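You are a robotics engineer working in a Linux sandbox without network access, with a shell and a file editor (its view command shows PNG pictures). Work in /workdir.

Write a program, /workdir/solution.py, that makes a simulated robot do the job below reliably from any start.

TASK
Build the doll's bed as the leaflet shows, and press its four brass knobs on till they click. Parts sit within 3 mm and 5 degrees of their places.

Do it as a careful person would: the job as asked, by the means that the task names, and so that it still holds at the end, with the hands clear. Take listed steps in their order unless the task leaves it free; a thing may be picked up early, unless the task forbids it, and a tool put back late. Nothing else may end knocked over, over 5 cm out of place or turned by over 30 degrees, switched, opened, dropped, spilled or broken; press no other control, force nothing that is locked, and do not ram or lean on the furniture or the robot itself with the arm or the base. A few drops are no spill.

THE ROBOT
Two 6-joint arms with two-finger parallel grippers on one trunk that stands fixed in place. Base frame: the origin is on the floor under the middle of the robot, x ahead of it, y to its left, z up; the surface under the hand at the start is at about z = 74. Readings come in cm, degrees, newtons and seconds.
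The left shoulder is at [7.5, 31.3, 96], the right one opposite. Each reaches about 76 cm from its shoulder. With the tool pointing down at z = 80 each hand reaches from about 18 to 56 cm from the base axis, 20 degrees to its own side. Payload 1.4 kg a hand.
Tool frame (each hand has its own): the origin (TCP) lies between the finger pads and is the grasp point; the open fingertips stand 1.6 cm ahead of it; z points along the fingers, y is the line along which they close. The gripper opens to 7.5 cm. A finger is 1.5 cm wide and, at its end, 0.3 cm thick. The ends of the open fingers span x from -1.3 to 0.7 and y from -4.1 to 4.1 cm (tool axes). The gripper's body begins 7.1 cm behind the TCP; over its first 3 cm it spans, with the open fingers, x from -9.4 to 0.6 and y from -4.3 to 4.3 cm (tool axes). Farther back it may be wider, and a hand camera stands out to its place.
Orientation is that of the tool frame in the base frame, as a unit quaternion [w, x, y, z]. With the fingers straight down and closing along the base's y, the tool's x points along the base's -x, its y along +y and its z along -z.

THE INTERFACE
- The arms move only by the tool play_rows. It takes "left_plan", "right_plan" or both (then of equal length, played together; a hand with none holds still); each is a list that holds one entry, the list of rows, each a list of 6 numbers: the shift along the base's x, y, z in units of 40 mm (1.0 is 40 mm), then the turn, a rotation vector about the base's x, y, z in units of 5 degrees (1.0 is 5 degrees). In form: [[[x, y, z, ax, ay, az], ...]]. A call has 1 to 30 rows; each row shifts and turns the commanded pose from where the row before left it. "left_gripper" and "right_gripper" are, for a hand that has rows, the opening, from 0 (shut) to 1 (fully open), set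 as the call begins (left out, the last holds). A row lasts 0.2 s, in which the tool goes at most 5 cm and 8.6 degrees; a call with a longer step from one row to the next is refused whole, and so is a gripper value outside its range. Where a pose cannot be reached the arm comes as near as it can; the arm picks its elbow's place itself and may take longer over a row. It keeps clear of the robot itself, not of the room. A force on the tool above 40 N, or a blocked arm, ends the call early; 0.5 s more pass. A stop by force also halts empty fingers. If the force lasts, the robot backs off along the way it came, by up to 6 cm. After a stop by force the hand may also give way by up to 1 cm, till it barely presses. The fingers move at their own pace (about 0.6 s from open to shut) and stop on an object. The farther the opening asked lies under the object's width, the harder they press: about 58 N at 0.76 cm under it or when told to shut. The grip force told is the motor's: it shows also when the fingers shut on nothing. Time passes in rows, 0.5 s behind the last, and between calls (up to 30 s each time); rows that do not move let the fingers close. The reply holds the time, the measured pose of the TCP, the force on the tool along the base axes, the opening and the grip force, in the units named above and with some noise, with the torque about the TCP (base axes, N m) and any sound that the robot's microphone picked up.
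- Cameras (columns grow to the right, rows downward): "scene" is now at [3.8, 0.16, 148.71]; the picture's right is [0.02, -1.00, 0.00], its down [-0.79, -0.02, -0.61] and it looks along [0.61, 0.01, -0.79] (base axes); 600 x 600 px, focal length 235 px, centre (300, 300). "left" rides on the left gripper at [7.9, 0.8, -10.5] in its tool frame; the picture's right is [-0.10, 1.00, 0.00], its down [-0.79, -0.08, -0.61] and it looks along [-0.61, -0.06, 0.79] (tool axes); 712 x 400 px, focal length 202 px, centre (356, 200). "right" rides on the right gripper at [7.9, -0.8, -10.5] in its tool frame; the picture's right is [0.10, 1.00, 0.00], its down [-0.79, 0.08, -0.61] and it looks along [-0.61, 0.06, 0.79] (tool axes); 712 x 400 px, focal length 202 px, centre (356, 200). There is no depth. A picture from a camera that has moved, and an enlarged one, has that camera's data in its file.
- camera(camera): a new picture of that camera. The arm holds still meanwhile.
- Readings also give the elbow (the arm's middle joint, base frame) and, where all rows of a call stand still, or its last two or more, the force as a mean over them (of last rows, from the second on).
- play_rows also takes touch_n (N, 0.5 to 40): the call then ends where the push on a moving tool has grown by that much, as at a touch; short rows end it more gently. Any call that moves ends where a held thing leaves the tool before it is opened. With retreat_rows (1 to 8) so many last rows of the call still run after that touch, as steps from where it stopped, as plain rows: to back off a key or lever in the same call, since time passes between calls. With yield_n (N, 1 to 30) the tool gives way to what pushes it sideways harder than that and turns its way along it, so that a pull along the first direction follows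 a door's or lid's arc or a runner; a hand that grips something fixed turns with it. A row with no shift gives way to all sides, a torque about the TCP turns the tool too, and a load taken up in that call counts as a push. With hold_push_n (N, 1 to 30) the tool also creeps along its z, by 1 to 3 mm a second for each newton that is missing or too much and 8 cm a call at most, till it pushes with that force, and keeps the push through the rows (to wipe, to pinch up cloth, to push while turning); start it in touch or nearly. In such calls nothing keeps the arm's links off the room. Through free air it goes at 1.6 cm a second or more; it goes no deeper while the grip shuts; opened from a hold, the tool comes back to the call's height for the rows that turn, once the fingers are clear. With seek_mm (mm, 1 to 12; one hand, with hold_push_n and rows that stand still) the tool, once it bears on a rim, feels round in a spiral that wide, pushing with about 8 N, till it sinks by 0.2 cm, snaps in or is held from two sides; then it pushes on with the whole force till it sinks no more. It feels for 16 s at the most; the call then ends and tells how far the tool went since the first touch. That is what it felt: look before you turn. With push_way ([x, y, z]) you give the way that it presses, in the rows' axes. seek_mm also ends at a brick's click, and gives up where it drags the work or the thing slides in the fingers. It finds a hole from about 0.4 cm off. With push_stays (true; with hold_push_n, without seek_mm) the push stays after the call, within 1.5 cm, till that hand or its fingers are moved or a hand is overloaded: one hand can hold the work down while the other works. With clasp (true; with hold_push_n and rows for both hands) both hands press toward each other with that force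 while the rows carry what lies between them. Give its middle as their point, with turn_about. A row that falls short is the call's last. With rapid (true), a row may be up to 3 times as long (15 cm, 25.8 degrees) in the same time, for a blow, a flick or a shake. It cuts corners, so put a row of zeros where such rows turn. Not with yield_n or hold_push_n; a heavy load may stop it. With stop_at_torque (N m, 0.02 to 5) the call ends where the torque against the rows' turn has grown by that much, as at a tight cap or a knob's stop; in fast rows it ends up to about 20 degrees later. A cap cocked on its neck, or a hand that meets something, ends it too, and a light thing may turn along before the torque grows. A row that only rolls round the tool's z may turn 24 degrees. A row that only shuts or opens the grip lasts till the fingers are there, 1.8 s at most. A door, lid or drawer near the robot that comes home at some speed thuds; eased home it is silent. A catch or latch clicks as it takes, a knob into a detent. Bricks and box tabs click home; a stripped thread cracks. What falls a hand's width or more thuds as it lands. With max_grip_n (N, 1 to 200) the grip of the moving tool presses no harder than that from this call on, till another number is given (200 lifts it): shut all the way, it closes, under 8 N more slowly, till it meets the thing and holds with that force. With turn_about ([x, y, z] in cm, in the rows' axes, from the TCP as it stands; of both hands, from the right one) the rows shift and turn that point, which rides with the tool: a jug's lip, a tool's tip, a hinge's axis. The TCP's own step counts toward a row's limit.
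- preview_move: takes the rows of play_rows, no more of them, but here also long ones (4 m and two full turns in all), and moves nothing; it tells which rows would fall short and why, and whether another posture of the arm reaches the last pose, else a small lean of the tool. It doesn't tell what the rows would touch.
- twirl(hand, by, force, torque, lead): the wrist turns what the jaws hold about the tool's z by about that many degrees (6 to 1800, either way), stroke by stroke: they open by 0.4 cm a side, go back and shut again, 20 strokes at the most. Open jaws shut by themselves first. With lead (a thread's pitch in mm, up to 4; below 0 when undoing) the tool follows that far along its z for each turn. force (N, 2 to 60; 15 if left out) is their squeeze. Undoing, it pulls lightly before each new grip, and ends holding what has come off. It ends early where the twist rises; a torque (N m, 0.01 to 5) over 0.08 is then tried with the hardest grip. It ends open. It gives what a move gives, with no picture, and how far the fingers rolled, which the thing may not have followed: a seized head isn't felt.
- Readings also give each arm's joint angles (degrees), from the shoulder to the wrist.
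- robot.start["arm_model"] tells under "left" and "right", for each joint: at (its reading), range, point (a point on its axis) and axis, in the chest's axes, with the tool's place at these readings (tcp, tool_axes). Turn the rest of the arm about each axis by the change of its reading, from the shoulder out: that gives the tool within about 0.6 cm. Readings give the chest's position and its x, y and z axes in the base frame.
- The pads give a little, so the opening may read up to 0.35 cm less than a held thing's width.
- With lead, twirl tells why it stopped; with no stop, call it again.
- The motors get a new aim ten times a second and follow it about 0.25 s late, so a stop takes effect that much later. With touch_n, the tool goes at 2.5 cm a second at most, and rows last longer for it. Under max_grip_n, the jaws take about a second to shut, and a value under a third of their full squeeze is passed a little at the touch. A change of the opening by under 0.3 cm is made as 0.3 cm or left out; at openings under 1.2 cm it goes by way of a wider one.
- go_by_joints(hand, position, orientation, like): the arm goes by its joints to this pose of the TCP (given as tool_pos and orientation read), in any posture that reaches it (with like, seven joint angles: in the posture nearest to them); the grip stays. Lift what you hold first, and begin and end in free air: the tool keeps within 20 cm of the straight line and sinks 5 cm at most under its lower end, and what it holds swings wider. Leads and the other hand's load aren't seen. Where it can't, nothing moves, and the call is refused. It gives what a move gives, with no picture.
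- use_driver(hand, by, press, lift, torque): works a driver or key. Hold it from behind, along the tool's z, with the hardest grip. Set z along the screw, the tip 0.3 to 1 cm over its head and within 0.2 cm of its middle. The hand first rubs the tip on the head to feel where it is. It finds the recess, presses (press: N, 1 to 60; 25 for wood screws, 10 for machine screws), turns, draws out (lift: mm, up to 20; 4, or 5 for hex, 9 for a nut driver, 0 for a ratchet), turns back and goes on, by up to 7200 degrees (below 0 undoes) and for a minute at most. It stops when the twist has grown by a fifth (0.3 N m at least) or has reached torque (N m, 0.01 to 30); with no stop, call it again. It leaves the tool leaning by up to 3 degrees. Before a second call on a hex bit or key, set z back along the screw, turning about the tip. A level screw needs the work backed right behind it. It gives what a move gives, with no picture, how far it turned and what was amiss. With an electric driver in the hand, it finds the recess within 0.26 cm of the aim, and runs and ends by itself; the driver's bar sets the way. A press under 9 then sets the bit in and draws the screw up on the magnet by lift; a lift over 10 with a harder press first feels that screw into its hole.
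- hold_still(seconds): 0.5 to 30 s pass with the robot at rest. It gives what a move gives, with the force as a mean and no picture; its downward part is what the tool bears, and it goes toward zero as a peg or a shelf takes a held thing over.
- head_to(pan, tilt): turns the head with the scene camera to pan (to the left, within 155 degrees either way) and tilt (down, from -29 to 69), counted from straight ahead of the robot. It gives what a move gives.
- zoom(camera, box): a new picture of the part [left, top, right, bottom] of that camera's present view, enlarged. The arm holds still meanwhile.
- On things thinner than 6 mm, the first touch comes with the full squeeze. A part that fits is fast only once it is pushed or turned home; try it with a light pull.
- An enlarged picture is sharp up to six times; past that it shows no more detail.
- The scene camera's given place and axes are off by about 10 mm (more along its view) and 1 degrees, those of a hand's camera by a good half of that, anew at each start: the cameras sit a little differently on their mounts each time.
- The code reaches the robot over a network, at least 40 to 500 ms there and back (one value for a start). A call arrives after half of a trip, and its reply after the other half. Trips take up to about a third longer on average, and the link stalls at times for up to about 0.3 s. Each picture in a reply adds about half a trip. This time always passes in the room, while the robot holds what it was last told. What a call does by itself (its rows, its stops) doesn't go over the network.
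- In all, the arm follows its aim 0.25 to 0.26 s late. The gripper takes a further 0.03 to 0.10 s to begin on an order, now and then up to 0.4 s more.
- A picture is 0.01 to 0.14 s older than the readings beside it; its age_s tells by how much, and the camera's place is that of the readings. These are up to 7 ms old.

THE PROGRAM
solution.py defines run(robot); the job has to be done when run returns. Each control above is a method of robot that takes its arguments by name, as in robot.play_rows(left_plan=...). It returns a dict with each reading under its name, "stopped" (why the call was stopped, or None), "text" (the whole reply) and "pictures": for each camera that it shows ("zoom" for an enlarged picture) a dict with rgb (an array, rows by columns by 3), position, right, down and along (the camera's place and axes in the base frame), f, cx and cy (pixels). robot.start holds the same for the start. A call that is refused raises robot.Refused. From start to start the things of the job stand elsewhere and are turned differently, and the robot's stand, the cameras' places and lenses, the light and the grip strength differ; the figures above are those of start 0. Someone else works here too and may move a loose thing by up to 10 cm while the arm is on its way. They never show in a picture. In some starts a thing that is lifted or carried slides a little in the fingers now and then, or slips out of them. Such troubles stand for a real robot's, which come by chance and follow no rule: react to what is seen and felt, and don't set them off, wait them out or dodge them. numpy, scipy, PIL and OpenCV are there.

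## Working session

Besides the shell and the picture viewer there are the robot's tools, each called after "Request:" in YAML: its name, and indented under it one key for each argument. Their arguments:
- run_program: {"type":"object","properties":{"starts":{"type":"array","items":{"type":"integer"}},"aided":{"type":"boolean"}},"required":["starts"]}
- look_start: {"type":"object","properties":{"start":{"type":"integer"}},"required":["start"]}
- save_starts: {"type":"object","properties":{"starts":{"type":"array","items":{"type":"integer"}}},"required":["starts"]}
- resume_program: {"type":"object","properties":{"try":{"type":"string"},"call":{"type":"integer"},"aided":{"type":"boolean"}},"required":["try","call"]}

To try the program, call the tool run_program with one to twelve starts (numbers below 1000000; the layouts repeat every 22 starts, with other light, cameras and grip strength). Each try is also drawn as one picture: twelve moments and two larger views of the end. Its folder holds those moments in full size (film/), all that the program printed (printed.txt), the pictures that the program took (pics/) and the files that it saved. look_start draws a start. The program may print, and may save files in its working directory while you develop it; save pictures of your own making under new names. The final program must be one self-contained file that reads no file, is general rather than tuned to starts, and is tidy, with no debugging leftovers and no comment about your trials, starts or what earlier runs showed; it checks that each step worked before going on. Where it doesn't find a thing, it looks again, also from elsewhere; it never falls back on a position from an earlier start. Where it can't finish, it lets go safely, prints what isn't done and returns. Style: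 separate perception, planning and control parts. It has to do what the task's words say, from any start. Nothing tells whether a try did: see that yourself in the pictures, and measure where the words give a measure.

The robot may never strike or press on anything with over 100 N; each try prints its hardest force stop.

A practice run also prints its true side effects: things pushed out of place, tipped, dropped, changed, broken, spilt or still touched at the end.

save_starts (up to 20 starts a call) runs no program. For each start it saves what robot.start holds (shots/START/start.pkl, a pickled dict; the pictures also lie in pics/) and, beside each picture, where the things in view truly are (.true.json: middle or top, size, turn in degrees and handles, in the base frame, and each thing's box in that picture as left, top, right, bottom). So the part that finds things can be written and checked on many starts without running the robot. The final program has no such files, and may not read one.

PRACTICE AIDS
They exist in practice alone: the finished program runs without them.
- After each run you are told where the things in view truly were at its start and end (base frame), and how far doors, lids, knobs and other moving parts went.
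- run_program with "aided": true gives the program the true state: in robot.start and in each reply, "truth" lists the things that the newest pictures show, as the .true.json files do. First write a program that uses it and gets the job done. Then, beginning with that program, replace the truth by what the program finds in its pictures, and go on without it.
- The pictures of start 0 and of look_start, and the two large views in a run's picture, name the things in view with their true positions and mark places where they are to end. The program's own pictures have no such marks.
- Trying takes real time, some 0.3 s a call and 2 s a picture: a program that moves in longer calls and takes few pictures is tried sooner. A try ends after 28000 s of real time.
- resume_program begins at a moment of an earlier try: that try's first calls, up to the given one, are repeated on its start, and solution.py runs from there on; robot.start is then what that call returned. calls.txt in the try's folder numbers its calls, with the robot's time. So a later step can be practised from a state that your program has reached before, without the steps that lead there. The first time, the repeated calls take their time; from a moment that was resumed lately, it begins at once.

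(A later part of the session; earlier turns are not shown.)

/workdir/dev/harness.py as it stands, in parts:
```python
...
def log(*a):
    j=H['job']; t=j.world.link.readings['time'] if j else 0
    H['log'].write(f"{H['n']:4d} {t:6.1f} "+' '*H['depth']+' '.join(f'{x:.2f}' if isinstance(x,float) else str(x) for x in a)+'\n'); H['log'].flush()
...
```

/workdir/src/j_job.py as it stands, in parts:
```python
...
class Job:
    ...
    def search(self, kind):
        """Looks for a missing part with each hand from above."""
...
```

```bash
cd /workdir; awk '$1>=806 && $1<=896' runs/022_start18/log.txt | grep -vE "steer|room|anchor" | sed 's/  */ /g; s/| T(.*//' | cut -c1-250
```

```text
 806 1311.0 FIT#134 v4 q0.91 | bed 0.05,0.0 | knob 0.14,0.8 q0.91/347 (55.96,17.10,93.29 y35.2 t0.7) | tool 0.04,0.0 | tool 0.19,0.2 
 806 1311.0 CONFIRM True far knob of the tall end (55.96,17.10,93.29 y0.7 t0.7) slot (56.00,17.07,93.16 y0.7 t0.0) T[54.9, 16.8, 92.9] y-147.0 t0 d[-1.06 -0.31 -0.09]
 806 1311.0 ---- press far knob of the tall end
 807 1321.2 mv r 22 d [-52.39 -90.11 43.41 52.92 -13.19 -8.77] e [ 0.18 -0.31 0.03 -0.06 0.01 -0.08]
 808 1322.4 PRESS (55.96,17.10,93.29 y0.7 t0.7) left lean 20
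 809 1327.4 mv l 14 d [-43.65 31.86 -46.97 2.79 -62.26 -99.82] e [-0.06 0.13 -0.57 0.38 0.12 0.18]
 813 1327.4 FIT#135 v4 q0.89 | bed 0.05,0.1 | tool 0.42,0.5 | tool 0.42,0.9 
 814 1333.6 mv l 7 d [ 0.98 2.16 8.45 -10.34 0.27 0.53] e [-0.06 0.56 -0.43 0.25 0.14 0.2 ]
 815 1335.2 mv l 1 d [ 0. -0.32 0. 0. -0.24 0.22] e [-0.05 0.2 0. 0.01 0.07 -0.01]
 816 1336.7 mv l 1 d [ 0. -0.21 0. 0. 0. 0.67] e [-0.13 -0.22 0.04 0.01 0.02 -0.35]
 817 1338.3 mv l 1 d [ 0. 0.2 0. 0. -0.5 0. ] e [-0.06 0.44 -0.24 -0.01 -0.04 -0.03]
 818 1339.9 mv l 1 d [ 0. -0.3 0. 0.19 0. 0.39] e [-0. -0.01 0.11 -0.18 -0. -0.11]
 819 1341.4 grip 0.00 -> 2.05
 819 1341.4 newtons 12
 820 1343.0 bear lead [ 0.05 3.47 2.4 2.94 0.72 -0.08] dq [-0.09 0.41 -0.09 0.1 0.27 -0.06] F [0.2, 1.7, 9.2] None
 820 1343.0 newtons 18
 821 1344.4 bear lead [-0.04 5.41 3.67 4.39 1.01 -0.11] dq [-0. 0.58 -0.1 0.2 0.47 -0.11] F [5.8, -1.7, 18.1] None
 821 1344.4 newtons 24
 822 1345.7 bear lead [ 0.02 7.33 4.62 5.75 1.4 -0.08] dq [-0.06 0.75 0.22 0.39 0.57 -0.23] F [-0.5, 0.5, 19.6] None
 822 1345.7 newtons 30
 823 1347.1 bear lead [-0.02 9.15 5.89 7.29 1.75 -0.15] dq [-0.02 1.02 0.22 0.4 0.71 -0.23] F [1.0, 0.7, 24.4] None
 823 1347.1 newtons 35
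 824 1348.8 !! play_rows stopped in row 2 (left hand): the arm was blocked (hand on something outside); the commanded pose is now the measured one stopped in row 2 (left hand): the arm was blocked (hand on something outside); the commanded pose is no
 824 1348.8 bear lead [0. 0. 0. 0. 0. 0.] dq [ 0.06 0.19 0.08 -0.04 0.3 -0.22] F [-3.8, 1.4, 2.8] stopped in row 2 (left hand): the arm was blocked (hand on something outside); the commanded pose is now the measured one
 825 1350.3 bear lead [-0. -0.26 -0.05 -0.16 0.04 0.01] dq [ 0.02 0.14 -0.1 0.06 0.27 -0.23] F [4.3, -1.4, 4.1] None
 826 1352.1 grip 4.20 -> 4.16
 827 1354.4 mv l 4 d [ 0. 4.33 -16.64 12.44 0.01 0. ] e [0.01 1.77 0.95 0.65 0.05 0.03]
 827 1354.4 PRESSED 0
 831 1354.4 FIT#136 v4 q0.90 | bed 0.07,0.0 | tool 0.28,0.3 | tool 0.07,0.1 
 831 1354.4 ---- press far knob of the tall end
 831 1354.4 PRESS (56.02,17.08,93.22 y0.8 t0.5) left lean 20
 833 1360.8 mv l 2 d [-0.04 -7.12 6.13 -2.25 1.1 -1.11] e [ 0.07 -0.18 -0.27 -0.12 -0.07 0.14]
 837 1360.8 FIT#137 v4 q0.89 | bed 0.07,0.0 | tool 0.30,0.4 | tool 0.03,0.1 
 838 1367.1 mv l 7 d [ 0.57 1.51 9.58 -10.29 0.35 0.34] e [-0.12 0.02 0.73 -0.51 0.04 0.22]
 839 1368.7 mv l 1 d [ 0. -0.41 0. 0. -0.33 0. ] e [-0.1 0.25 0.02 0.02 0.21 -0.03]
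 840 1370.2 mv l 1 d [ 0. -0.26 0. 0. -0.6 -0.34] e [-0.01 -0.11 0.18 -0.06 0.01 -0.15]
 841 1372.1 grip 0.00 -> 2.08
 841 1372.1 newtons 12
 842 1373.7 bear lead [-0.12 3.51 2.25 2.95 0.45 -0.09] dq [ 0.09 0.35 0.04 0.12 0.3 -0. ] F [-1.3, -0.9, 8.8] None
 842 1373.7 newtons 18
 843 1375.0 bear lead [-0.02 5.41 3.52 4.24 0.78 -0.06] dq [-0.02 0.54 0.04 0.41 0.36 -0.07] F [-3.9, 1.7, 12.8] None
 843 1375.0 newtons 24
 844 1376.4 bear lead [-0.07 7.24 4.59 5.79 0.98 -0.11] dq [ 0.03 0.8 0.23 0.42 0.53 -0.07] F [0.6, 1.0, 19.7] None
 844 1376.4 newtons 30
 845 1377.8 bear lead [-0.03 8.93 5.77 7.36 1.29 -0.15] dq [-0.01 1.2 0.33 0.43 0.59 -0.07] F [-1.7, 1.2, 24.2] None
 845 1377.8 newtons 35
 846 1379.1 bear lead [-0.01 10.18 6.84 8.57 1.51 -0.16] dq [-0.03 1.69 0.31 0.52 0.68 -0.09] F [2.8, 0.8, 28.3] None
 846 1379.1 newtons 40
 847 1381.0 bear lead [-0.13 13.26 8.26 10.27 2.16 -0.2 ] dq [ 0.1 0.35 -0.05 0.13 0.35 -0.1 ] F [4.3, -2.2, 8.1] None
 847 1381.0 newtons 46
 848 1382.3 !! play_rows None heard: snap
 848 1382.3 bear lead [-0.05 15.68 8.78 12.07 2.48 -0.24] dq [ 0.01 0.02 0.71 -0.11 0.4 -0.1 ] F [12.2, -3.8, 13.4] None
 849 1384.5 !! play_rows None heard: pop
 849 1384.5 bear lead [-0.1 0.91 11.27 11.05 0.75 -0.88] dq [ 0.07 -1.21 -10.82 -11.22 -0.34 0.78] F [-8.1, 2.5, -4.3] None
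 850 1385.9 !! play_rows None heard: thud
 850 1385.9 grip 4.20 -> 4.19
 851 1387.2 !! play_rows None left hand out of reach, approached as far as the arm can: row 2 (row 2: the arm is stretched; short by 1.2 cm and 2.0 degrees)
 851 1387.2 mv l 2 d [ 0.01 3.96 -10.92 7.07 0.01 0. ] e [ 0.07 2.94 -7.87 -10.95 -0.2 0.19]
 851 1387.2 SETBACK the arm stopped: a pose was out of reach
 851 1387.2 ---- take_stock
 853 1393.4 mv l 17 d [ 21.8 -87.28 68.94 25.95 8.69 15.29] e [ 0.59 -0.08 -0.48 0.21 0.61 0.49]
 853 1393.4 SURVEY
 857 1393.4 FIT#138 v1 q0.87 | bed 0.06,0.0 
 857 1393.4 ---- press far knob of the tall end
 857 1393.4 PRESS (58.05,16.83,93.41 y-0.3 t3.1) left lean 29
 858 1401.9 mv l 15 d [-22.25 77.15 -36.77 -15.36 -8.57 -15.24] e [-0.14 0.23 -0.45 0.25 -0.02 -0.26]
 862 1401.9 FIT#139 v4 q0.85 | bed 0.04,0.0 | tool 0.05,0.0 | tool 0.03,0.0 
 863 1407.9 mv l 6 d [ -0.02 -2.82 15.82 -13.15 -0.08 0.16] e [-0.06 0.1 -0.13 0.25 -0.23 0.06]
 864 1409.5 grip 0.00 -> 0.49
 865 1410.9 grip 4.20 -> 4.19
 866 1413.0 mv l 4 d [ 0.02 1.05 -10.32 9.34 0.04 0.01] e [ 0.05 -0.08 -0.5 -0.08 0.1 0.08]
 866 1413.0 PRESSED 0
 870 1413.0 FIT#140 v4 q0.86 | bed 0.05,0.0 | tool 0.15,0.1 | tool 0.01,0.0 
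 870 1413.0 ---- press far knob of the tall end
 870 1413.0 PRESS (57.89,16.90,93.03 y0.2 t6.6) left lean 26
 871 1418.3 mv l 2 d [ 1.78 4.74 -9.75 7.9 4.95 -1.22] e [ 0.12 0.28 -0.71 -0.02 -0.26 0.18]
 875 1418.3 FIT#141 v4 q0.85 | bed 0.04,0.0 | tool 0.05,0.3 | tool 0.02,0.0 
 876 1424.3 mv l 6 d [ -0.2 -3.04 16.34 -12.99 0.39 -0.2 ] e [ 0.09 0.29 0.17 -0.14 -0.03 -0.06]
 877 1425.9 mv l 1 d [ 0. -0.37 0. 0. 0.29 0. ] e [ 0.06 0.25 0.2 0.04 -0.05 -0.01]
 878 1427.6 mv l 1 d [ 0. -0.38 0. 0. 0. -0.81] e [-0.02 0.12 0.49 -0.06 -0.01 0.1 ]
 879 1429.1 mv l 1 d [ 0. -0.35 0. -0.55 0. 0.12] e [-0.06 -0.23 -0.06 -0.2 -0.01 0.03]
 880 1430.7 mv l 1 d [0. 0.28 0. 0. 0. 0.84] e [-0.01 -0.14 -0.03 0.02 0. -0.08]
 881 1432.2 mv l 1 d [0. 0.16 0. 0. 0. 0.29] e [-0.06 0.08 0.01 -0.01 -0.01 -0.05]
 882 1433.6 grip 0.00 -> 2.11
 882 1433.6 newtons 12
 883 1435.2 bear lead [-0.04 3.63 2.6 5. -0.23 0.03] dq [-0.01 0.38 0.04 0.24 0.06 0.2 ] F [-2.4, 1.3, 7.1] None
 883 1435.2 newtons 18
 884 1436.5 bear lead [-0.03 5.52 4.13 7.28 -0.32 0.17] dq [-0.03 0.66 -0.08 0.61 0.07 0.19] F [-8.5, 2.5, 10.8] None
 884 1436.5 newtons 24
 885 1437.9 bear lead [-0.11 7.49 5.16 10.03 -0.6 0.29] dq [0.05 0.87 0.31 0.52 0.26 0.2 ] F [0.7, -0.3, 19.2] None
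 885 1437.9 newtons 30
 886 1439.3 bear lead [ 0.02 9.83 5.84 13.28 -0.7 0.37] dq [-0.07 0.71 1.04 -0.07 0.28 0.24] F [8.3, -3.0, 28.2] None
 886 1439.3 newtons 35
 887 1440.8 !! play_rows stopped in row 2 (left hand): the arm was blocked; the commanded pose is now the measured one stopped in row 2 (left hand): the arm was blocked; the commanded pose is now the measured one
 887 1440.8 bear lead [0. 0. 0. 0. 0. 0.] dq [-0.04 -0.03 0.79 -0.6 0.06 0.2 ] F [-2.5, 0.6, 2.9] stopped in row 2 (left hand): the arm was blocked; the commanded pose is now the measured one
 888 1442.4 bear lead [-0.06 -0.25 -0.15 -0.04 -0.09 -0.05] dq [-0.04 -0.13 0.74 -0.63 0.16 0.24] F [-4.3, 0.7, 1.7] None
 889 1444.2 grip 4.20 -> 4.19
 890 1446.3 mv l 4 d [ 0.03 1.43 -11. 9.63 0.09 0.02] e [-0.07 1.29 0.03 0.51 0.33 -0. ]
 890 1446.3 PRESSED 0
 894 1446.3 FIT#142 v4 q0.85 | bed 0.12,0.1 | tool 0.12,0.2 | tool 0.03,0.1 
 894 1446.3 ---- square short end
 896 1455.9 mv l 15 d [ 20.1 -79.12 36.57 14.88 2.59 15.3 ] e [ 0.6 -0.31 -0.38 0.22 0.59 0.39]
 896 1455.9 SQUARE short panel right -0.95
```

```bash
cd /workdir; for r in 022_start18 022_start16 022_start12; do echo == $r; awk '$1>=(r=="022_start18"?960:0)' r=$r runs/$r/log.txt | grep -E "PRESS|newtons|bear lead|!!" | sed 's/  */ /g; s/^ //' | cut -d' ' -f1,3- | awk '{ if ($2=="newtons") n=$3; else if ($2=="bear") {print n, $0; n="-"} else print }' | sed 's/bear lead//; s/ None$//; s/\[ /[/g; s/\(\.[0-9]\)[0-9]/\1/g' | cut -c1-150; done
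```

```text
== 022_start18
969 PRESS (57.1,-10.4,89.2 y-1.3 t0.8) right lean 26
12 979  [-0.0 3.7 2.4 5.2 -0.4 -0.2 ] dq [0.0 0.3 0.2 -0.0 -0.2 0.0] F [5.2, 2.4, 11.0]
18 980  [-0.0 5.8 3.7 7.7 -0.6 -0.2] dq [0.0 0.5 0.3 0.1 -0.4 0.0] F [4.3, 2.6, 17.1]
24 981  [-0.1 7.8 4.7 10.4 -0.8 -0.3] dq [0.1 0.7 0.7 0.1 -0.5 0.1 ] F [-0.7, -0.7, 19.1]
30 982  [-0.1 9.6 6.1 13.1 -0.9 -0.3] dq [0.0 1.1 0.7 0.1 -0.7 0.0] F [2.2, 1.0, 24.9]
983 !! play_rows stopped in row 2 (right hand): the arm was blocked (hand on something outside); the commanded pose is now the measured one stopped in
35 983  [0. 0. 0. 0. 0. 0.] dq [0.1 0.1 0.4 -0.2 -0.2 0.0] F [-1.7, -1.5, 4.1] stopped in row 2 (right hand): the arm was blocked (hand on something o
- 984  [-0.0 -0.1 -0.0 -0.1 0.0 0.0] dq [0.1 -0.0 0.3 -0.3 -0.2 -0.0] F [-1.5, -0.5, 2.2]
986 PRESSED 0
990 PRESS (57.2,-10.4,89.2 y-1.5 t0.7) right lean 26
12 1000  [0.0 3.8 2.3 5.4 -0.3 -0.2 ] dq [-0.0 0.3 0.3 -0.1 -0.3 0.0] F [8.5, 3.9, 12.1]
18 1001  [-0.1 5.8 3.6 8.0 -0.5 -0.2] dq [0.1 0.5 0.5 0.0 -0.4 0.0] F [5.6, 2.6, 16.7]
24 1002  [-0.0 7.8 4.5 10.8 -0.7 -0.3] dq [0.0 0.7 0.9 -0.0 -0.5 0.0] F [3.7, 3.1, 21.4]
1003 !! play_rows stopped in row 2 (right hand): the arm was blocked (hand on something outside); the commanded pose is now the measured one heard: sn
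30 1003  [0. 0. 0. 0. 0. 0.] dq [0.0 0.0 0.6 -0.3 -0.0 0.0] F [-0.1, 0.0, 5.5] stopped in row 2 (right hand): the arm was blocked (hand on something o
- 1004  [-0.0 -0.2 -0.1 -0.1 0.0 -0.0] dq [0.0 -0.0 0.5 -0.4 -0.1 0.0] F [-2.6, -1.8, 1.2]
1006 PRESSED 1
1152 PRESS (40.6,16.7,93.2 y-1.2 t0.5) left lean 10
12 1162  [0.0 2.4 1.8 0.2 0.0 -0.1] dq [-0.1 0.1 0.1 -0.1 0.0 -0.0] F [2.2, 0.4, 9.7]
18 1163  [-0.0 3.7 2.9 0.4 0.1 -0.1] dq [-0.0 0.3 0.2 -0.1 0.1 -0.0] F [3.6, -1.0, 16.5]
24 1164  [-0.0 5.1 3.9 0.5 0.1 -0.2] dq [-0.0 0.4 0.3 -0.2 0.2 -0.0] F [1.4, -0.6, 20.6]
30 1165  [-0.0 6.5 4.6 0.7 0.1 -0.3 ] dq [-0.0 0.5 0.7 -0.2 0.3 -0.0] F [-1.3, 0.4, 23.8]
35 1166  [-0.1 7.1 5.4 0.8 0.2 -0.3] dq [0.0 1.1 0.7 -0.3 0.3 -0.0] F [1.4, -1.0, 26.9]
40 1167  [-0.0 8.2 6.2 0.9 0.2 -0.4] dq [-0.0 1.2 0.8 -0.3 0.4 -0.0] F [1.5, -0.5, 32.5]
1168 !! play_rows None heard: snap
46 1168  [-0.0 9.6 7.2 0.9 0.0 -0.4] dq [-0.0 1.3 0.9 -0.2 0.7 -0.0] F [4.2, -0.3, 38.7]
1169 !! play_rows None heard: pop
- 1169  [-0.1 1.0 0.5 -0.1 0.2 -0.0] dq [0.0 -0.0 0.2 -0.1 0.4 -0.1 ] F [4.2, -0.5, 5.8]
1171 PRESSED 1
1174 PRESS (40.6,16.9,93.2 y-1.6 t0.5) left lean 10
12 1185  [-0.0 2.4 1.8 0.2 -0.1 -0.0] dq [-0.0 0.1 0.1 -0.1 0.1 -0.0] F [4.4, -0.7, 10.8]
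18 1186  [-0.0 3.8 2.8 0.3 -0.2 -0.1] dq [-0.0 0.2 0.2 -0.1 0.1 0. ] F [2.0, -0.4, 15.5]
1187 !! play_rows None heard: snap
24 1187  [0.0 5.2 3.6 0.8 -0.2 -0.1] dq [-0.1 0.3 0.6 -0.4 0.2 -0.0] F [3.3, -1.0, 20.1]
- 1188  [-0.1 -0.0 0.1 -0.2 0.0 -0.0] dq [-0.0 0.0 0.3 -0.2 0.0 -0.0] F [-4.0, 2.4, -0.3]
1190 PRESSED 2
1241 PRESS (40.1,-10.1,89.1 y-0.9 t1.1) right lean 10
12 1251  [-0.0 2.6 1.8 1.5 1.0 -0.1] dq [0.0 0.2 0.1 -0.1 -0.0 -0.0] F [0.4, -0.3, 9.8]
18 1252  [-0.0 4.0 2.8 2.2 1.5 -0.3 ] dq [0.1 0.4 0.3 -0.1 -0.1 0.0] F [-0.2, -1.0, 14.0]
1253 !! play_rows None heard: snap
24 1253  [-0.1 5.2 3.9 3.0 1.9 -0.5] dq [0.1 0.7 0.3 -0.1 -0.0 0.1 ] F [-1.6, -1.8, 20.0]
- 1254  [0.0 0.1 0.0 -0.0 -0.0 0.1] dq [0.1 0.3 0.0 -0.1 0.0 0.0] F [-1.7, -1.7, 1.7]
1256 PRESSED 3
== 022_start16
652 PRESS (50.1,-3.8,93.2 y-0.7 t0.1) right lean 27
664 !! play_rows None heard: snap
12 664  [-0.1 3.7 2.0 4.3 -1.0 0.0] dq [0.1 0.1 0.5 -0.4 -0.3 -0.0] F [6.0, 4.9, 13.7]
- 665  [-0.0 -0.1 0.0 -0.0 -0.1 -0.0] dq [0.0 0.0 0.3 -0.4 -0.1 0.0] F [2.7, 1.9, 1.5]
667 PRESSED 1
724 PRESS (49.8,-30.7,89.1 y-0.6 t0.6) right lean 10
12 736  [-0.0 3.0 1.8 -0.1 -0.0 0.0] dq [-0.0 0.1 0.1 -0.1 -0.0 -0. ] F [-0.5, -0.1, 11.0]
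737 !! play_rows None heard: snap
18 737  [-0.0 4.7 2.6 0.0 -0.1 0.0] dq [0.0 0.3 0.4 -0.4 0.0 0.0] F [-3.7, -0.1, 14.5]
- 738  [0.0 -0.0 -0. -0.1 -0. 0.0] dq [-0.0 0.0 0.2 -0.3 0.0 -0.0] F [-5.2, 0.8, 0.4]
740 PRESSED 2
798 PRESS (33.0,-3.5,93.2 y-0.4 t0.2) right lean 10
12 810  [-0.0 2.6 1.9 -0.1 0.6 0. ] dq [0.0 0.1 0.1 -0.0 0.1 -0.0] F [0.1, 0.9, 10.5]
811 !! play_rows None heard: snap
18 811  [-0.1 3.9 2.9 -0.2 0.9 0.0] dq [0.1 0.4 0.1 -0.0 0.2 -0.0] F [-0.6, -0.2, 13.8]
- 812  [0.0 -0.0 -0.0 -0.1 0.0 -0. ] dq [0.0 0.2 0.0 -0.0 0.1 -0.0] F [-3.3, -1.7, -0.4]
814 PRESSED 3
877 PRESS (32.7,-30.6,89.3 y-0.2 t0.6) right lean 10
12 884  [0.0 1.7 1.7 -0.3 -0.0 0.0] dq [-0.1 0.1 0.1 -0.0 -0.1 0.0] F [2.0, 0.9, 9.9]
18 885  [0.0 2.6 2.6 -0.4 -0.0 0.0] dq [-0.0 0.1 0.2 -0.1 -0.1 0.0] F [0.3, 0.0, 13.0]
886 !! play_rows None heard: snap
24 886  [-0.0 3.6 3.4 -0.2 -0.1 0.0] dq [0.0 0.2 0.4 -0.4 -0.1 0.0] F [2.9, -0.1, 20.3]
- 887  [-0.1 -0.0 -0.0 -0.1 -0.1 0.0] dq [0.1 0.0 0.3 -0.4 0. -0. ] F [0.5, 0.5, 1.5]
889 PRESSED 4
== 022_start12
758 PRESS (55.2,6.6,93.2 y-0.0 t0.7) left lean 36
12 769  [0.0 4.0 2.3 6.4 1.6 -0.1 ] dq [-0.0 0.1 0.4 -0.2 0.3 0.0] F [5.8, -4.2, 14.2]
18 770  [0.1 6.1 3.7 9.1 2.5 -0.1] dq [-0.1 0.2 0.4 0.1 0.4 0.1] F [-0.4, 0.5, 15.5]
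771 !! play_rows stopped in row 2 (left hand): the arm was blocked; the commanded pose is now the measured one heard: snap | stopped in row 2 (left ha
24 771  [0. 0. 0. 0. 0. 0.] dq [-0.0 0.0 0.4 -0.4 0.1 -0. ] F [1.1, -0.8, 2.4] stopped in row 2 (left hand): the arm was blocked; the commanded pose i
- 772  [0.0 -0.2 -0.0 -0.0 0.0 -0.0] dq [-0.1 0.0 0.3 -0.5 0.1 0.0] F [3.1, -2.1, 2.2]
774 PRESSED 1
818 PRESS (55.2,-20.4,89.1 y0.3 t0.6) right lean 15
12 832  [0.0 3.4 2.1 1.7 0. -0.0] dq [-0.0 0.2 0.1 0.0 -0.0 -0.0] F [4.0, 1.2, 11.5]
18 833  [0.0 5.4 3.0 2.9 0.0 -0.0] dq [-0.0 0.2 0.3 -0.2 -0.0 -0.0] F [7.4, 1.2, 18.4]
834 !! play_rows None heard: snap
24 834  [-0.0 7.3 4.0 3.9 0.0 -0.0] dq [-0.0 0.3 0.6 -0.2 -0. -0.0] F [-0.4, 0.2, 19.9]
- 835  [0.0 0.1 -0. 0.1 -0.0 -0.1] dq [-0.1 -0.0 0.5 -0.4 -0.0 0.0] F [2.2, 1.3, 1.9]
837 PRESSED 2
880 PRESS (38.2,6.6,93.2 y0.1 t0.2) left lean 10
12 891  [0.0 2.6 1.9 -0.4 -0.4 -0.0] dq [-0.0 0.2 0.0 0.0 -0.0 0.0] F [-3.3, 2.0, 8.1]
18 892  [0.0 4.2 2.9 -0.4 -0.5 -0.1] dq [-0.0 0.2 0.1 -0.0 -0.1 0.0] F [-0.5, 0.5, 14.8]
24 893  [0.1 5.7 3.9 -0.6 -0.8 -0.1] dq [-0.1 0.3 0.1 0. -0.2 0.0] F [-1.4, 0.8, 20.1]
30 894  [0.1 7.0 4.6 -0.7 -1.0 -0.1] dq [-0.1 0.6 0.5 -0.0 -0.2 0.0] F [-2.8, 0.8, 24.6]
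35 895  [0.1 7.9 5.5 -0.8 -1.3 -0.2] dq [-0.1 1.0 0.5 -0.0 -0.1 0.1] F [-1.0, -0.4, 28.3]
40 896  [0.1 9.2 6.3 -0.8 -1.4 -0.2] dq [-0.1 1.1 0.6 -0.0 -0.2 0.0] F [1.8, -2.0, 35.5]
897 !! play_rows stopped in row 2 (left hand): the arm was blocked (hand on something outside); the commanded pose is now the measured one stopped in 
46 897  [0. 0. 0. 0. 0. 0.] dq [-0.1 0.1 0.1 0.0 -0.0 -0.0] F [-1.1, 0.5, 4.3] stopped in row 2 (left hand): the arm was blocked (hand on something ou
- 898  [-0.0 -0.2 -0.0 -0.1 -0.0 -0.0] dq [-0.1 0.0 0.0 0.0 -0.0 -0.0] F [-0.9, 1.4, 2.9]
900 PRESSED 2
903 PRESS (38.2,6.6,93.1 y-0.6 t0.6) left lean 10
12 911  [0.0 2.7 1.8 0. -0.3 0.0] dq [-0.0 0.1 0.1 -0. -0.1 -0.0] F [1.2, -0.7, 8.9]
18 912  [-0.0 4.2 2.8 0.1 -0.6 0.0] dq [0.0 0.2 0.2 -0.0 -0.1 -0.0] F [4.2, -2.7, 17.5]
913 !! play_rows None heard: snap
24 913  [0.0 5.7 3.6 0.3 -0.8 0.0] dq [-0.0 0.3 0.5 -0.2 -0.2 -0.0] F [2.4, -1.1, 21.1]
- 914  [-0.0 -0.0 0.1 -0.1 -0.1 -0.0] dq [-0.0 0.0 0.2 -0.2 -0.0 -0.0] F [-2.3, 1.3, -0.2]
916 PRESSED 3
982 PRESS (38.2,-20.5,89.1 y0.4 t0.9) right lean 10
12 993  [0.1 2.1 1.8 0.3 0.4 -0.0] dq [-0.1 0.0 0.2 -0.1 0.0 -0.0] F [2.1, -0.2, 9.7]
18 994  [0.1 3.3 2.8 0.6 0.6 -0.1] dq [-0.1 0.2 0.2 -0.1 0.0 -0.0] F [0.2, 0.6, 14.2]
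995 !! play_rows None heard: snap
24 995  [0.1 4.6 3.6 1.0 0.7 -0.1] dq [-0.1 0.2 0.5 -0.4 0.1 -0.0] F [2.2, 1.2, 21.2]
- 996  [-0. -0.1 0.1 -0.1 0.1 -0.0] dq [-0.1 -0.0 0.3 -0.3 0.0 -0.0] F [-1.0, 0.3, 1.2]
998 PRESSED 4
```

```bash
cd /workdir; ls runs/022_start18 | head; sed -n '844,852p' runs/022_start18/calls.txt | cut -c1-600; grep -n "KNOB_MIDDLE\|PEG_HEIGHT\|POST_TOP =" src/b_models.py; sed -n 1,115p src/b_models.py | grep -n -i "knob"
```

```text
calls.txt
film
film.png
log.txt
pics
printed.txt
rec.pkl
solution.py
start.pkl
844 1376.4 s play_rows
845 1377.8 s play_rows
846 1379.1 s play_rows
847 1381.0 s play_rows
848 1382.3 s play_rows
849 1384.5 s play_rows
850 1385.9 s play_rows
851 1387.2 s play_rows
852 1388.5 s go_by_joints
11:PEG_X, PEG_HEIGHT, KNOB_MIDDLE = 8.55, 0.7, 1.7
14:POST_TOP = {"tall": 16.56, "short": 12.56}
32:            lathe([(0.3, top), (0.3, top + 0.55), (0.19, top + PEG_HEIGHT)], 16) + (PEG_X, 0, 0)]
72:    return Solid([lathe(profile, 32) - (0, 0, KNOB_MIDDLE) for profile in (base, ball)],
73:                 ring(0.33, -KNOB_MIDDLE, -EZ) + ring(0.803, 2.603 - KNOB_MIDDLE, EZ, 32), sharp=60)
11:PEG_X, PEG_HEIGHT, KNOB_MIDDLE = 8.55, 0.7, 1.7
12:KNOB_BULK = np.array([0, 0, -0.3])
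68:def knob_solid():
69:    """The knob has its origin in the middle of the ball and its hole toward -z."""
72:    return Solid([lathe(profile, 32) - (0, 0, KNOB_MIDDLE) for profile in (base, ball)],
73:                 ring(0.33, -KNOB_MIDDLE, -EZ) + ring(0.803, 2.603 - KNOB_MIDDLE, EZ, 32), sharp=60)
90:          "rail": rail_solid(), "slat": slat_solid(), "knob": knob_solid(),
96:COUNTS = {"tall end": 1, "short end": 1, "tall panel": 1, "short panel": 1, "slat": 5, "rail": 2, "knob": 4}
100:         "knob": (90, 0, 162), "holder": (0,)}
```

```bash
cd /workdir; cat > dev/press.py <<'EOF'
import sys,glob,re,numpy as np
for d in sorted(sum([glob.glob('/workdir/runs/'+p) for p in sys.argv[1:]],[])):
    try: L=open(d+'/log.txt').read().split('\n')
    except: continue
    cur=None; name=''
    for l in L:
        t=l.split()
        if len(t)<3: continue
        if t[2]=='----' and t[3]=='press': name=t[4]+' '+t[8]
        if t[2]=='PRESS': cur=[f"{d.split('/')[-1]} {t[0]} {name} {t[-3][0]}{t[-1]} tilt{re.search(r' t([0-9.]+)',l).group(1)}"]; n=None; ev=''
        elif cur is None: continue
        elif t[2]=='grip' and t[3]=='0.00': cur.append('w'+t[5])
        elif t[2]=='newtons': n=t[3]
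        elif t[2]=='!!': ev+=''.join(k[0].upper() for k in('snap','pop','thud','blocked','force') if k in l)
        elif t[2]=='bear':
            a=[np.array(x.replace(',',' ').split(),float) for x in re.findall(r'\[([^\]]*)\]',l)]
            cur.append(f"{n}:{a[2][2]:.0f}/{a[1][1]:.1f}{ev}" if n else ev); n=None; ev=''
        elif t[2] in('PRESSED','SETBACK'): print(' '.join(cur),ev); cur=None
EOF
python dev/press.py '01[6-9]*' '022*'
```

```text
019_start10 1300 far tall l28 tilt1.7 w2.04 12:13/0.3 18:14/0.4 24:18/0.7S  
019_start10 1364 far short r11 tilt1.0 w2.02 12:8/0.1 18:15/0.2S  
019_start10 1467 near tall l17 tilt5.6 w2.11 12:9/0.2 18:15/0.2 24:20/0.3 30:23/1.0S  
019_start10 1546 near short r12 tilt5.1 w2.04 12:9/0.2 18:15/0.2 24:20/0.3S  
019_start12 1005 far tall l36 tilt2.2 w2.02 12:13/0.2 18:18/0.3 24:23/0.3S P 
019_start12 1078 far short r18 tilt2.7 w2.07 12:8/0.3 18:13/0.4 24:20/0.6S  
019_start15 804 far tall l29 tilt2.0 w2.03 12:13/0.3 18:13/0.5S  
019_start15 869 far short r10 tilt0.3 w2.13 12:10/0.2 18:18/0.2 24:22/0.3 30:26/0.4 35:29/0.9 40:6/0.1B  
019_start15 891 far short r12 tilt3.7 w2.03 12:10/0.1 18:16/0.2 24:20/0.4S  
019_start15 962 near tall l15 tilt2.5 w2.06 12:9/0.2 18:14/0.4S  
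019_start15 1121 near short r12 tilt4.5 w2.06 12:10/0.1 18:15/0.1 24:20/0.2 30:24/0.5S  
019_start19 1122 far tall l21 tilt2.1 w2.08 12:10/0.3 18:12/0.5 24:20/0.6S  
019_start19 1181 far short r22 tilt2.3 
019_start19 1191 far short r21 tilt1.3 
019_start19 1202 far short r21 tilt1.1 
019_start19 1259 near tall l11 tilt2.2 w2.02 12:11/0.2 18:15/0.3 24:20/0.4 30:24/0.6S  
019_start19 1384 near short r9 tilt3.1 w2.05 12:10/0.1 18:14/0.2 24:21/0.3S  
019_start25 2180 far tall l27 tilt1.2 w2.04 12:12/-0.0 18:17/0.0 24:18/0.4 30:24/1.2 35:5/0.7SB  
019_start25 2257 far short r21 tilt2.5 
019_start25 2267 far short r21 tilt1.0 w2.02 12:11/-0.3 18:16/-0.2 24:20/-0.2 30:26/0.2S  
019_start25 2355 near tall l14 tilt1.0 w2.07 12:10/0.2 18:19/0.2 24:24/0.2S  
019_start5 1757 far tall l18 tilt3.2 w2.06 12:4/0.3 18:10/0.5 24:17/0.9S  
019_start5 1823 far short r17 tilt1.6 w2.03 12:13/0.2 18:19/0.3S  
019_start5 1885 near tall l10 tilt0.2 w2.09 12:10/0.1 18:14/0.2 24:19/0.4S  
022_start12 758 far tall l36 tilt0.7 w2.02 12:14/0.1 18:16/0.2 24:2/0.1SB  
022_start12 818 far short r15 tilt0.6 w2.02 12:12/0.2 18:18/0.3 24:20/0.4S  
022_start12 880 near tall l10 tilt0.2 w2.02 12:8/0.2 18:15/0.3 24:20/0.4 30:25/0.6 35:28/1.1 40:36/1.1 46:4/0.1B  
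022_start12 903 near tall l10 tilt0.6 w2.02 12:9/0.1 18:18/0.2 24:21/0.3S  
022_start12 982 near short r10 tilt0.9 w2.10 12:10/0.1 18:14/0.2 24:21/0.3S  
022_start16 652 far tall r27 tilt0.1 w2.02 12:14/0.2S  
022_start16 724 far short r10 tilt0.6 w2.03 12:11/0.2 18:14/0.3S  
022_start16 798 near tall r10 tilt0.2 w2.02 12:10/0.2 18:14/0.4S  
022_start16 877 near short r10 tilt0.6 w2.04 12:10/0.1 18:13/0.2 24:20/0.2S  
022_start18 808 far tall l20 tilt0.7 w2.05 12:9/0.4 18:18/0.6 24:20/0.8 30:24/1.0 35:3/0.2B  
022_start18 831 far tall l20 tilt0.5 w2.08 12:9/0.3 18:13/0.5 24:20/0.8 30:24/1.2 35:28/1.7 40:8/0.3 46:13/0.0S P T
022_start18 857 far tall l29 tilt3.1 w0.49 
022_start18 870 far tall l26 tilt6.6 w2.11 12:7/0.4 18:11/0.7 24:19/0.9 30:28/0.7 35:3/-0.0B  
022_start18 969 far short r26 tilt0.8 w2.05 12:11/0.3 18:17/0.6 24:19/0.8 30:25/1.2 35:4/0.1B  
022_start18 990 far short r26 tilt0.7 w2.05 12:12/0.3 18:17/0.5 24:21/0.7 30:6/0.1SB  
022_start18 1152 near tall l10 tilt0.5 w2.01 12:10/0.2 18:16/0.3 24:21/0.4 30:24/0.5 35:27/1.1 40:32/1.2 46:39/1.3S P 
022_start18 1174 near tall l10 tilt0.5 w2.05 12:11/0.1 18:16/0.2 24:20/0.3S  
022_start18 1241 near short r10 tilt1.1 w2.05 12:10/0.2 18:14/0.4 24:20/0.8S  
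```

```bash
cd /workdir; sed -n 1,62p src/b_robot.py; sed -n 66,75p src/b_models.py; sed -n 24,40p src/b_models.py; cat dev/x_press.py | head -50
```

```text
# ======================================================================================
# Models of the robot (the gripper in its tool frame)
# ======================================================================================

FULL_OPENING, TIP_Z = 7.5, 1.6

# Cuts through a finger: z, front x, back x, and inner and outer y from its gripping face.
FINGER_CUTS = np.array([(TIP_Z, 0.6, -0.5, 0, 0.26), (0, 0.66, -1.96, 0, 0.5),
                        (-1, 0.66, -2.84, 0.07, 0.71), (-3, 0.72, -4.64, 0.2, 1.43),
                        (-4.2, 0.75, -6.8, 0.26, 1.9), (-5, 0.78, -9.6, 0.3, 2.2)])


def finger_solid(side):
    cuts = [box(back, front, side * inner, side * outer, z, z)
            for z, front, back, inner, outer in FINGER_CUTS]
    pieces = [np.vstack(pair) for pair in zip(cuts, cuts[1:])]
    return Solid(pieces, bulk=pieces, sharp=100, veil=0.12)


def screen(*boxes):
    pieces = [box(*limits) for limits in boxes]
    return Solid(pieces, bulk=pieces, spacing=50, veil=0.2)


FINGER_SOLIDS = {side: finger_solid(side) for side in (1, -1)}
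FINGER_FEET = {side: screen((-9.8, 0.8, -2 * side, 2.2 * side, -6.8, -5)) for side in (1, -1)}
PALM = screen((-10, 0.6, -4.9, 4.9, -9.3, -5.6), (-7.5, -1.3, -3.1, 3.1, -20, -9))
CAMERA_MOUNT = screen((-2, 8, -2, 2, -12.6, -11), (6.5, 12, -3.3, 3.3, -15, -9.5))
LINK_SCREENS = {1: screen((-6.5, 6.5, -6.5, 6.5, 0, 32)),
                2: screen((-10.5, -1.5, -4.5, 4.5, -3, 28)),
                3: screen((-4, 4, -4, 4, -3, 4), (-11.5, -3.5, -3.4, 3.4, 3, 11))}


def beads(start, end, radius, count):
    return np.c_[np.linspace(start, end, count), np.full(count, radius)]


def finger_balls():
    """Balls (x, y, z, radius) that fill the finger on the side of +y."""
    balls = []
    for z in (TIP_Z - 0.14, 1.0, 0.4, -0.4, -1.4, -2.6, -3.8, -5.0):
        _, front, back, _, outer = (np.interp(-z, -FINGER_CUTS[:, 0], c) for c in FINGER_CUTS.T)
        r = outer / 2
        count = int(np.ceil((front - back) / (0.7 + 1.2 * r))) + 1
        balls.append(beads((front - r, r, z), (back + r, r, z), r, count))
    return np.vstack(balls + [beads((-0.4, 1.1, -6.2), (-8.8, 1.1, -6.2), 1.4, 4)])


FINGER_BALLS = finger_balls()
PALM_BALLS = np.vstack([beads((-1.2, y, -7.6), (-8.2, y, -7.6), 2.3, 4) for y in (-3, 0, 3)]
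                       + [beads((-4.4, 0, -11), (-4.4, 0, -17), 3.8, 3),
                          beads((0.5, 0, -11.8), (5.5, 0, -11.8), 1.6, 3),
                          beads((9.3, -0.8, -12.3), (9.3, 0.8, -12.3), 3.0, 2)])
LINK_BALLS = {1: beads((0, 0, 16), (0, 0, 26.4), 7.0, 2), 2: beads((-6, 0, 4), (-6, 0, 24.5), 5.5, 5),
              3: beads((-5, 0, 7.4), (-8.5, 0, 7.4), 4.3, 2)}
TRUNK_BOXES = np.array([[(-15, -42, 0), (17.5, 42, 92)], [(-6, -4, 90), (5.5, 4, 160)]], float)


def gripper_balls(opening):
    finger = FINGER_BALLS + (0, opening / 2, 0, 0)


def knob_solid():
    """The knob has its origin in the middle of the ball and its hole toward -z."""
    base = [(0.95, 0), (0.95, 0.4), (0.7, 0.7)]
    ball = [(0.7, 0.7), (1.1, 1.3), (1.1, 2.1), (0.8, 2.6), (0.02, 2.8)]
    return Solid([lathe(profile, 32) - (0, 0, KNOB_MIDDLE) for profile in (base, ball)],
                 ring(0.33, -KNOB_MIDDLE, -EZ) + ring(0.803, 2.603 - KNOB_MIDDLE, EZ, 32), sharp=60)


    notch_in, notch_out = RAIL_X - 0.68, RAIL_X + 0.68
    half = [box(8.0, 9.6, -1.1, 1.1, 1.0, top),
            box(7.4, 8.0, 0.37, 1.1, 1.0, top),
            box(7.4, 8.0, -1.1, -0.37, 1.0, top),
            box(7.4, 8.0, -0.37, 0.37, 1.0, PANEL_Z),
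            prism([(-2.6, 0), (2.6, 0), (2.6, 0.45), (1.1, 1), (-1.1, 1), (-2.6, 0.45)], 0, 7.4, 9.6),
            prism([(notch_out, NOTCH_FLOOR), (7.4, NOTCH_FLOOR), (7.4, BAR_TOP), (notch_out + 0.15, BAR_TOP),
                   (notch_out, BAR_TOP - 0.15)], 1, -0.6, 0.6),
            lathe([(0.3, top), (0.3, top + 0.55), (0.19, top + PEG_HEIGHT)], 16) + (PEG_X, 0, 0)]
    side = [(notch_in, NOTCH_FLOOR), (notch_in, BAR_TOP - 0.15), (notch_in - 0.15, BAR_TOP)]
    bar = [box(-7.4, 7.4, -0.6, 0.6, BAR_BOTTOM, NOTCH_FLOOR),
           prism(side + [(-x, z) for x, z in side], 1, -0.6, 0.6)]
    bulk = mirrored([box(7.4, 9.6, -1.1, 1.1, 0, top), half[4], half[6]])
    return Solid(mirrored(half) + bar, bulk=bulk + [box(-7.4, 7.4, -0.6, 0.6, BAR_BOTTOM, BAR_TOP)])


def rail_solid():
def _bear_down(self):
    q, clicked = self.arm.q, False; p0=self.arm.tool.pose.p
    log('bear start F',self.drive.reading('contact_force'),self.drive.reading('wrist_torque'))
    for newtons in (4, 8, 12, 16, 20, 24, 28, 32, 36):
        reply = self.drive.play([q + self.drive.centre + self.drive.bearing_down(q, newtons)] * 3)
        self.world.update()
        log('bear',newtons,'ff',self.drive.bearing_down(q, newtons),'dq',self.arm.q-q,'dp',self.arm.tool.pose.p-p0,'F',self.drive.reading('contact_force'),self.drive.reading('wrist_torque'))
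        clicked = "click" in reply["text"]
        if clicked or reply["stopped"]:
            break
    self._checked(self.drive.play(np.linspace(self.drive.aim, self.drive.q + self.drive.centre, 4)[1:]))
    log('bear end','dq',self.arm.q-q,'dp',self.arm.tool.pose.p-p0,'F',self.drive.reading('contact_force'))
    return True
Hand._bear_down=_bear_down
```

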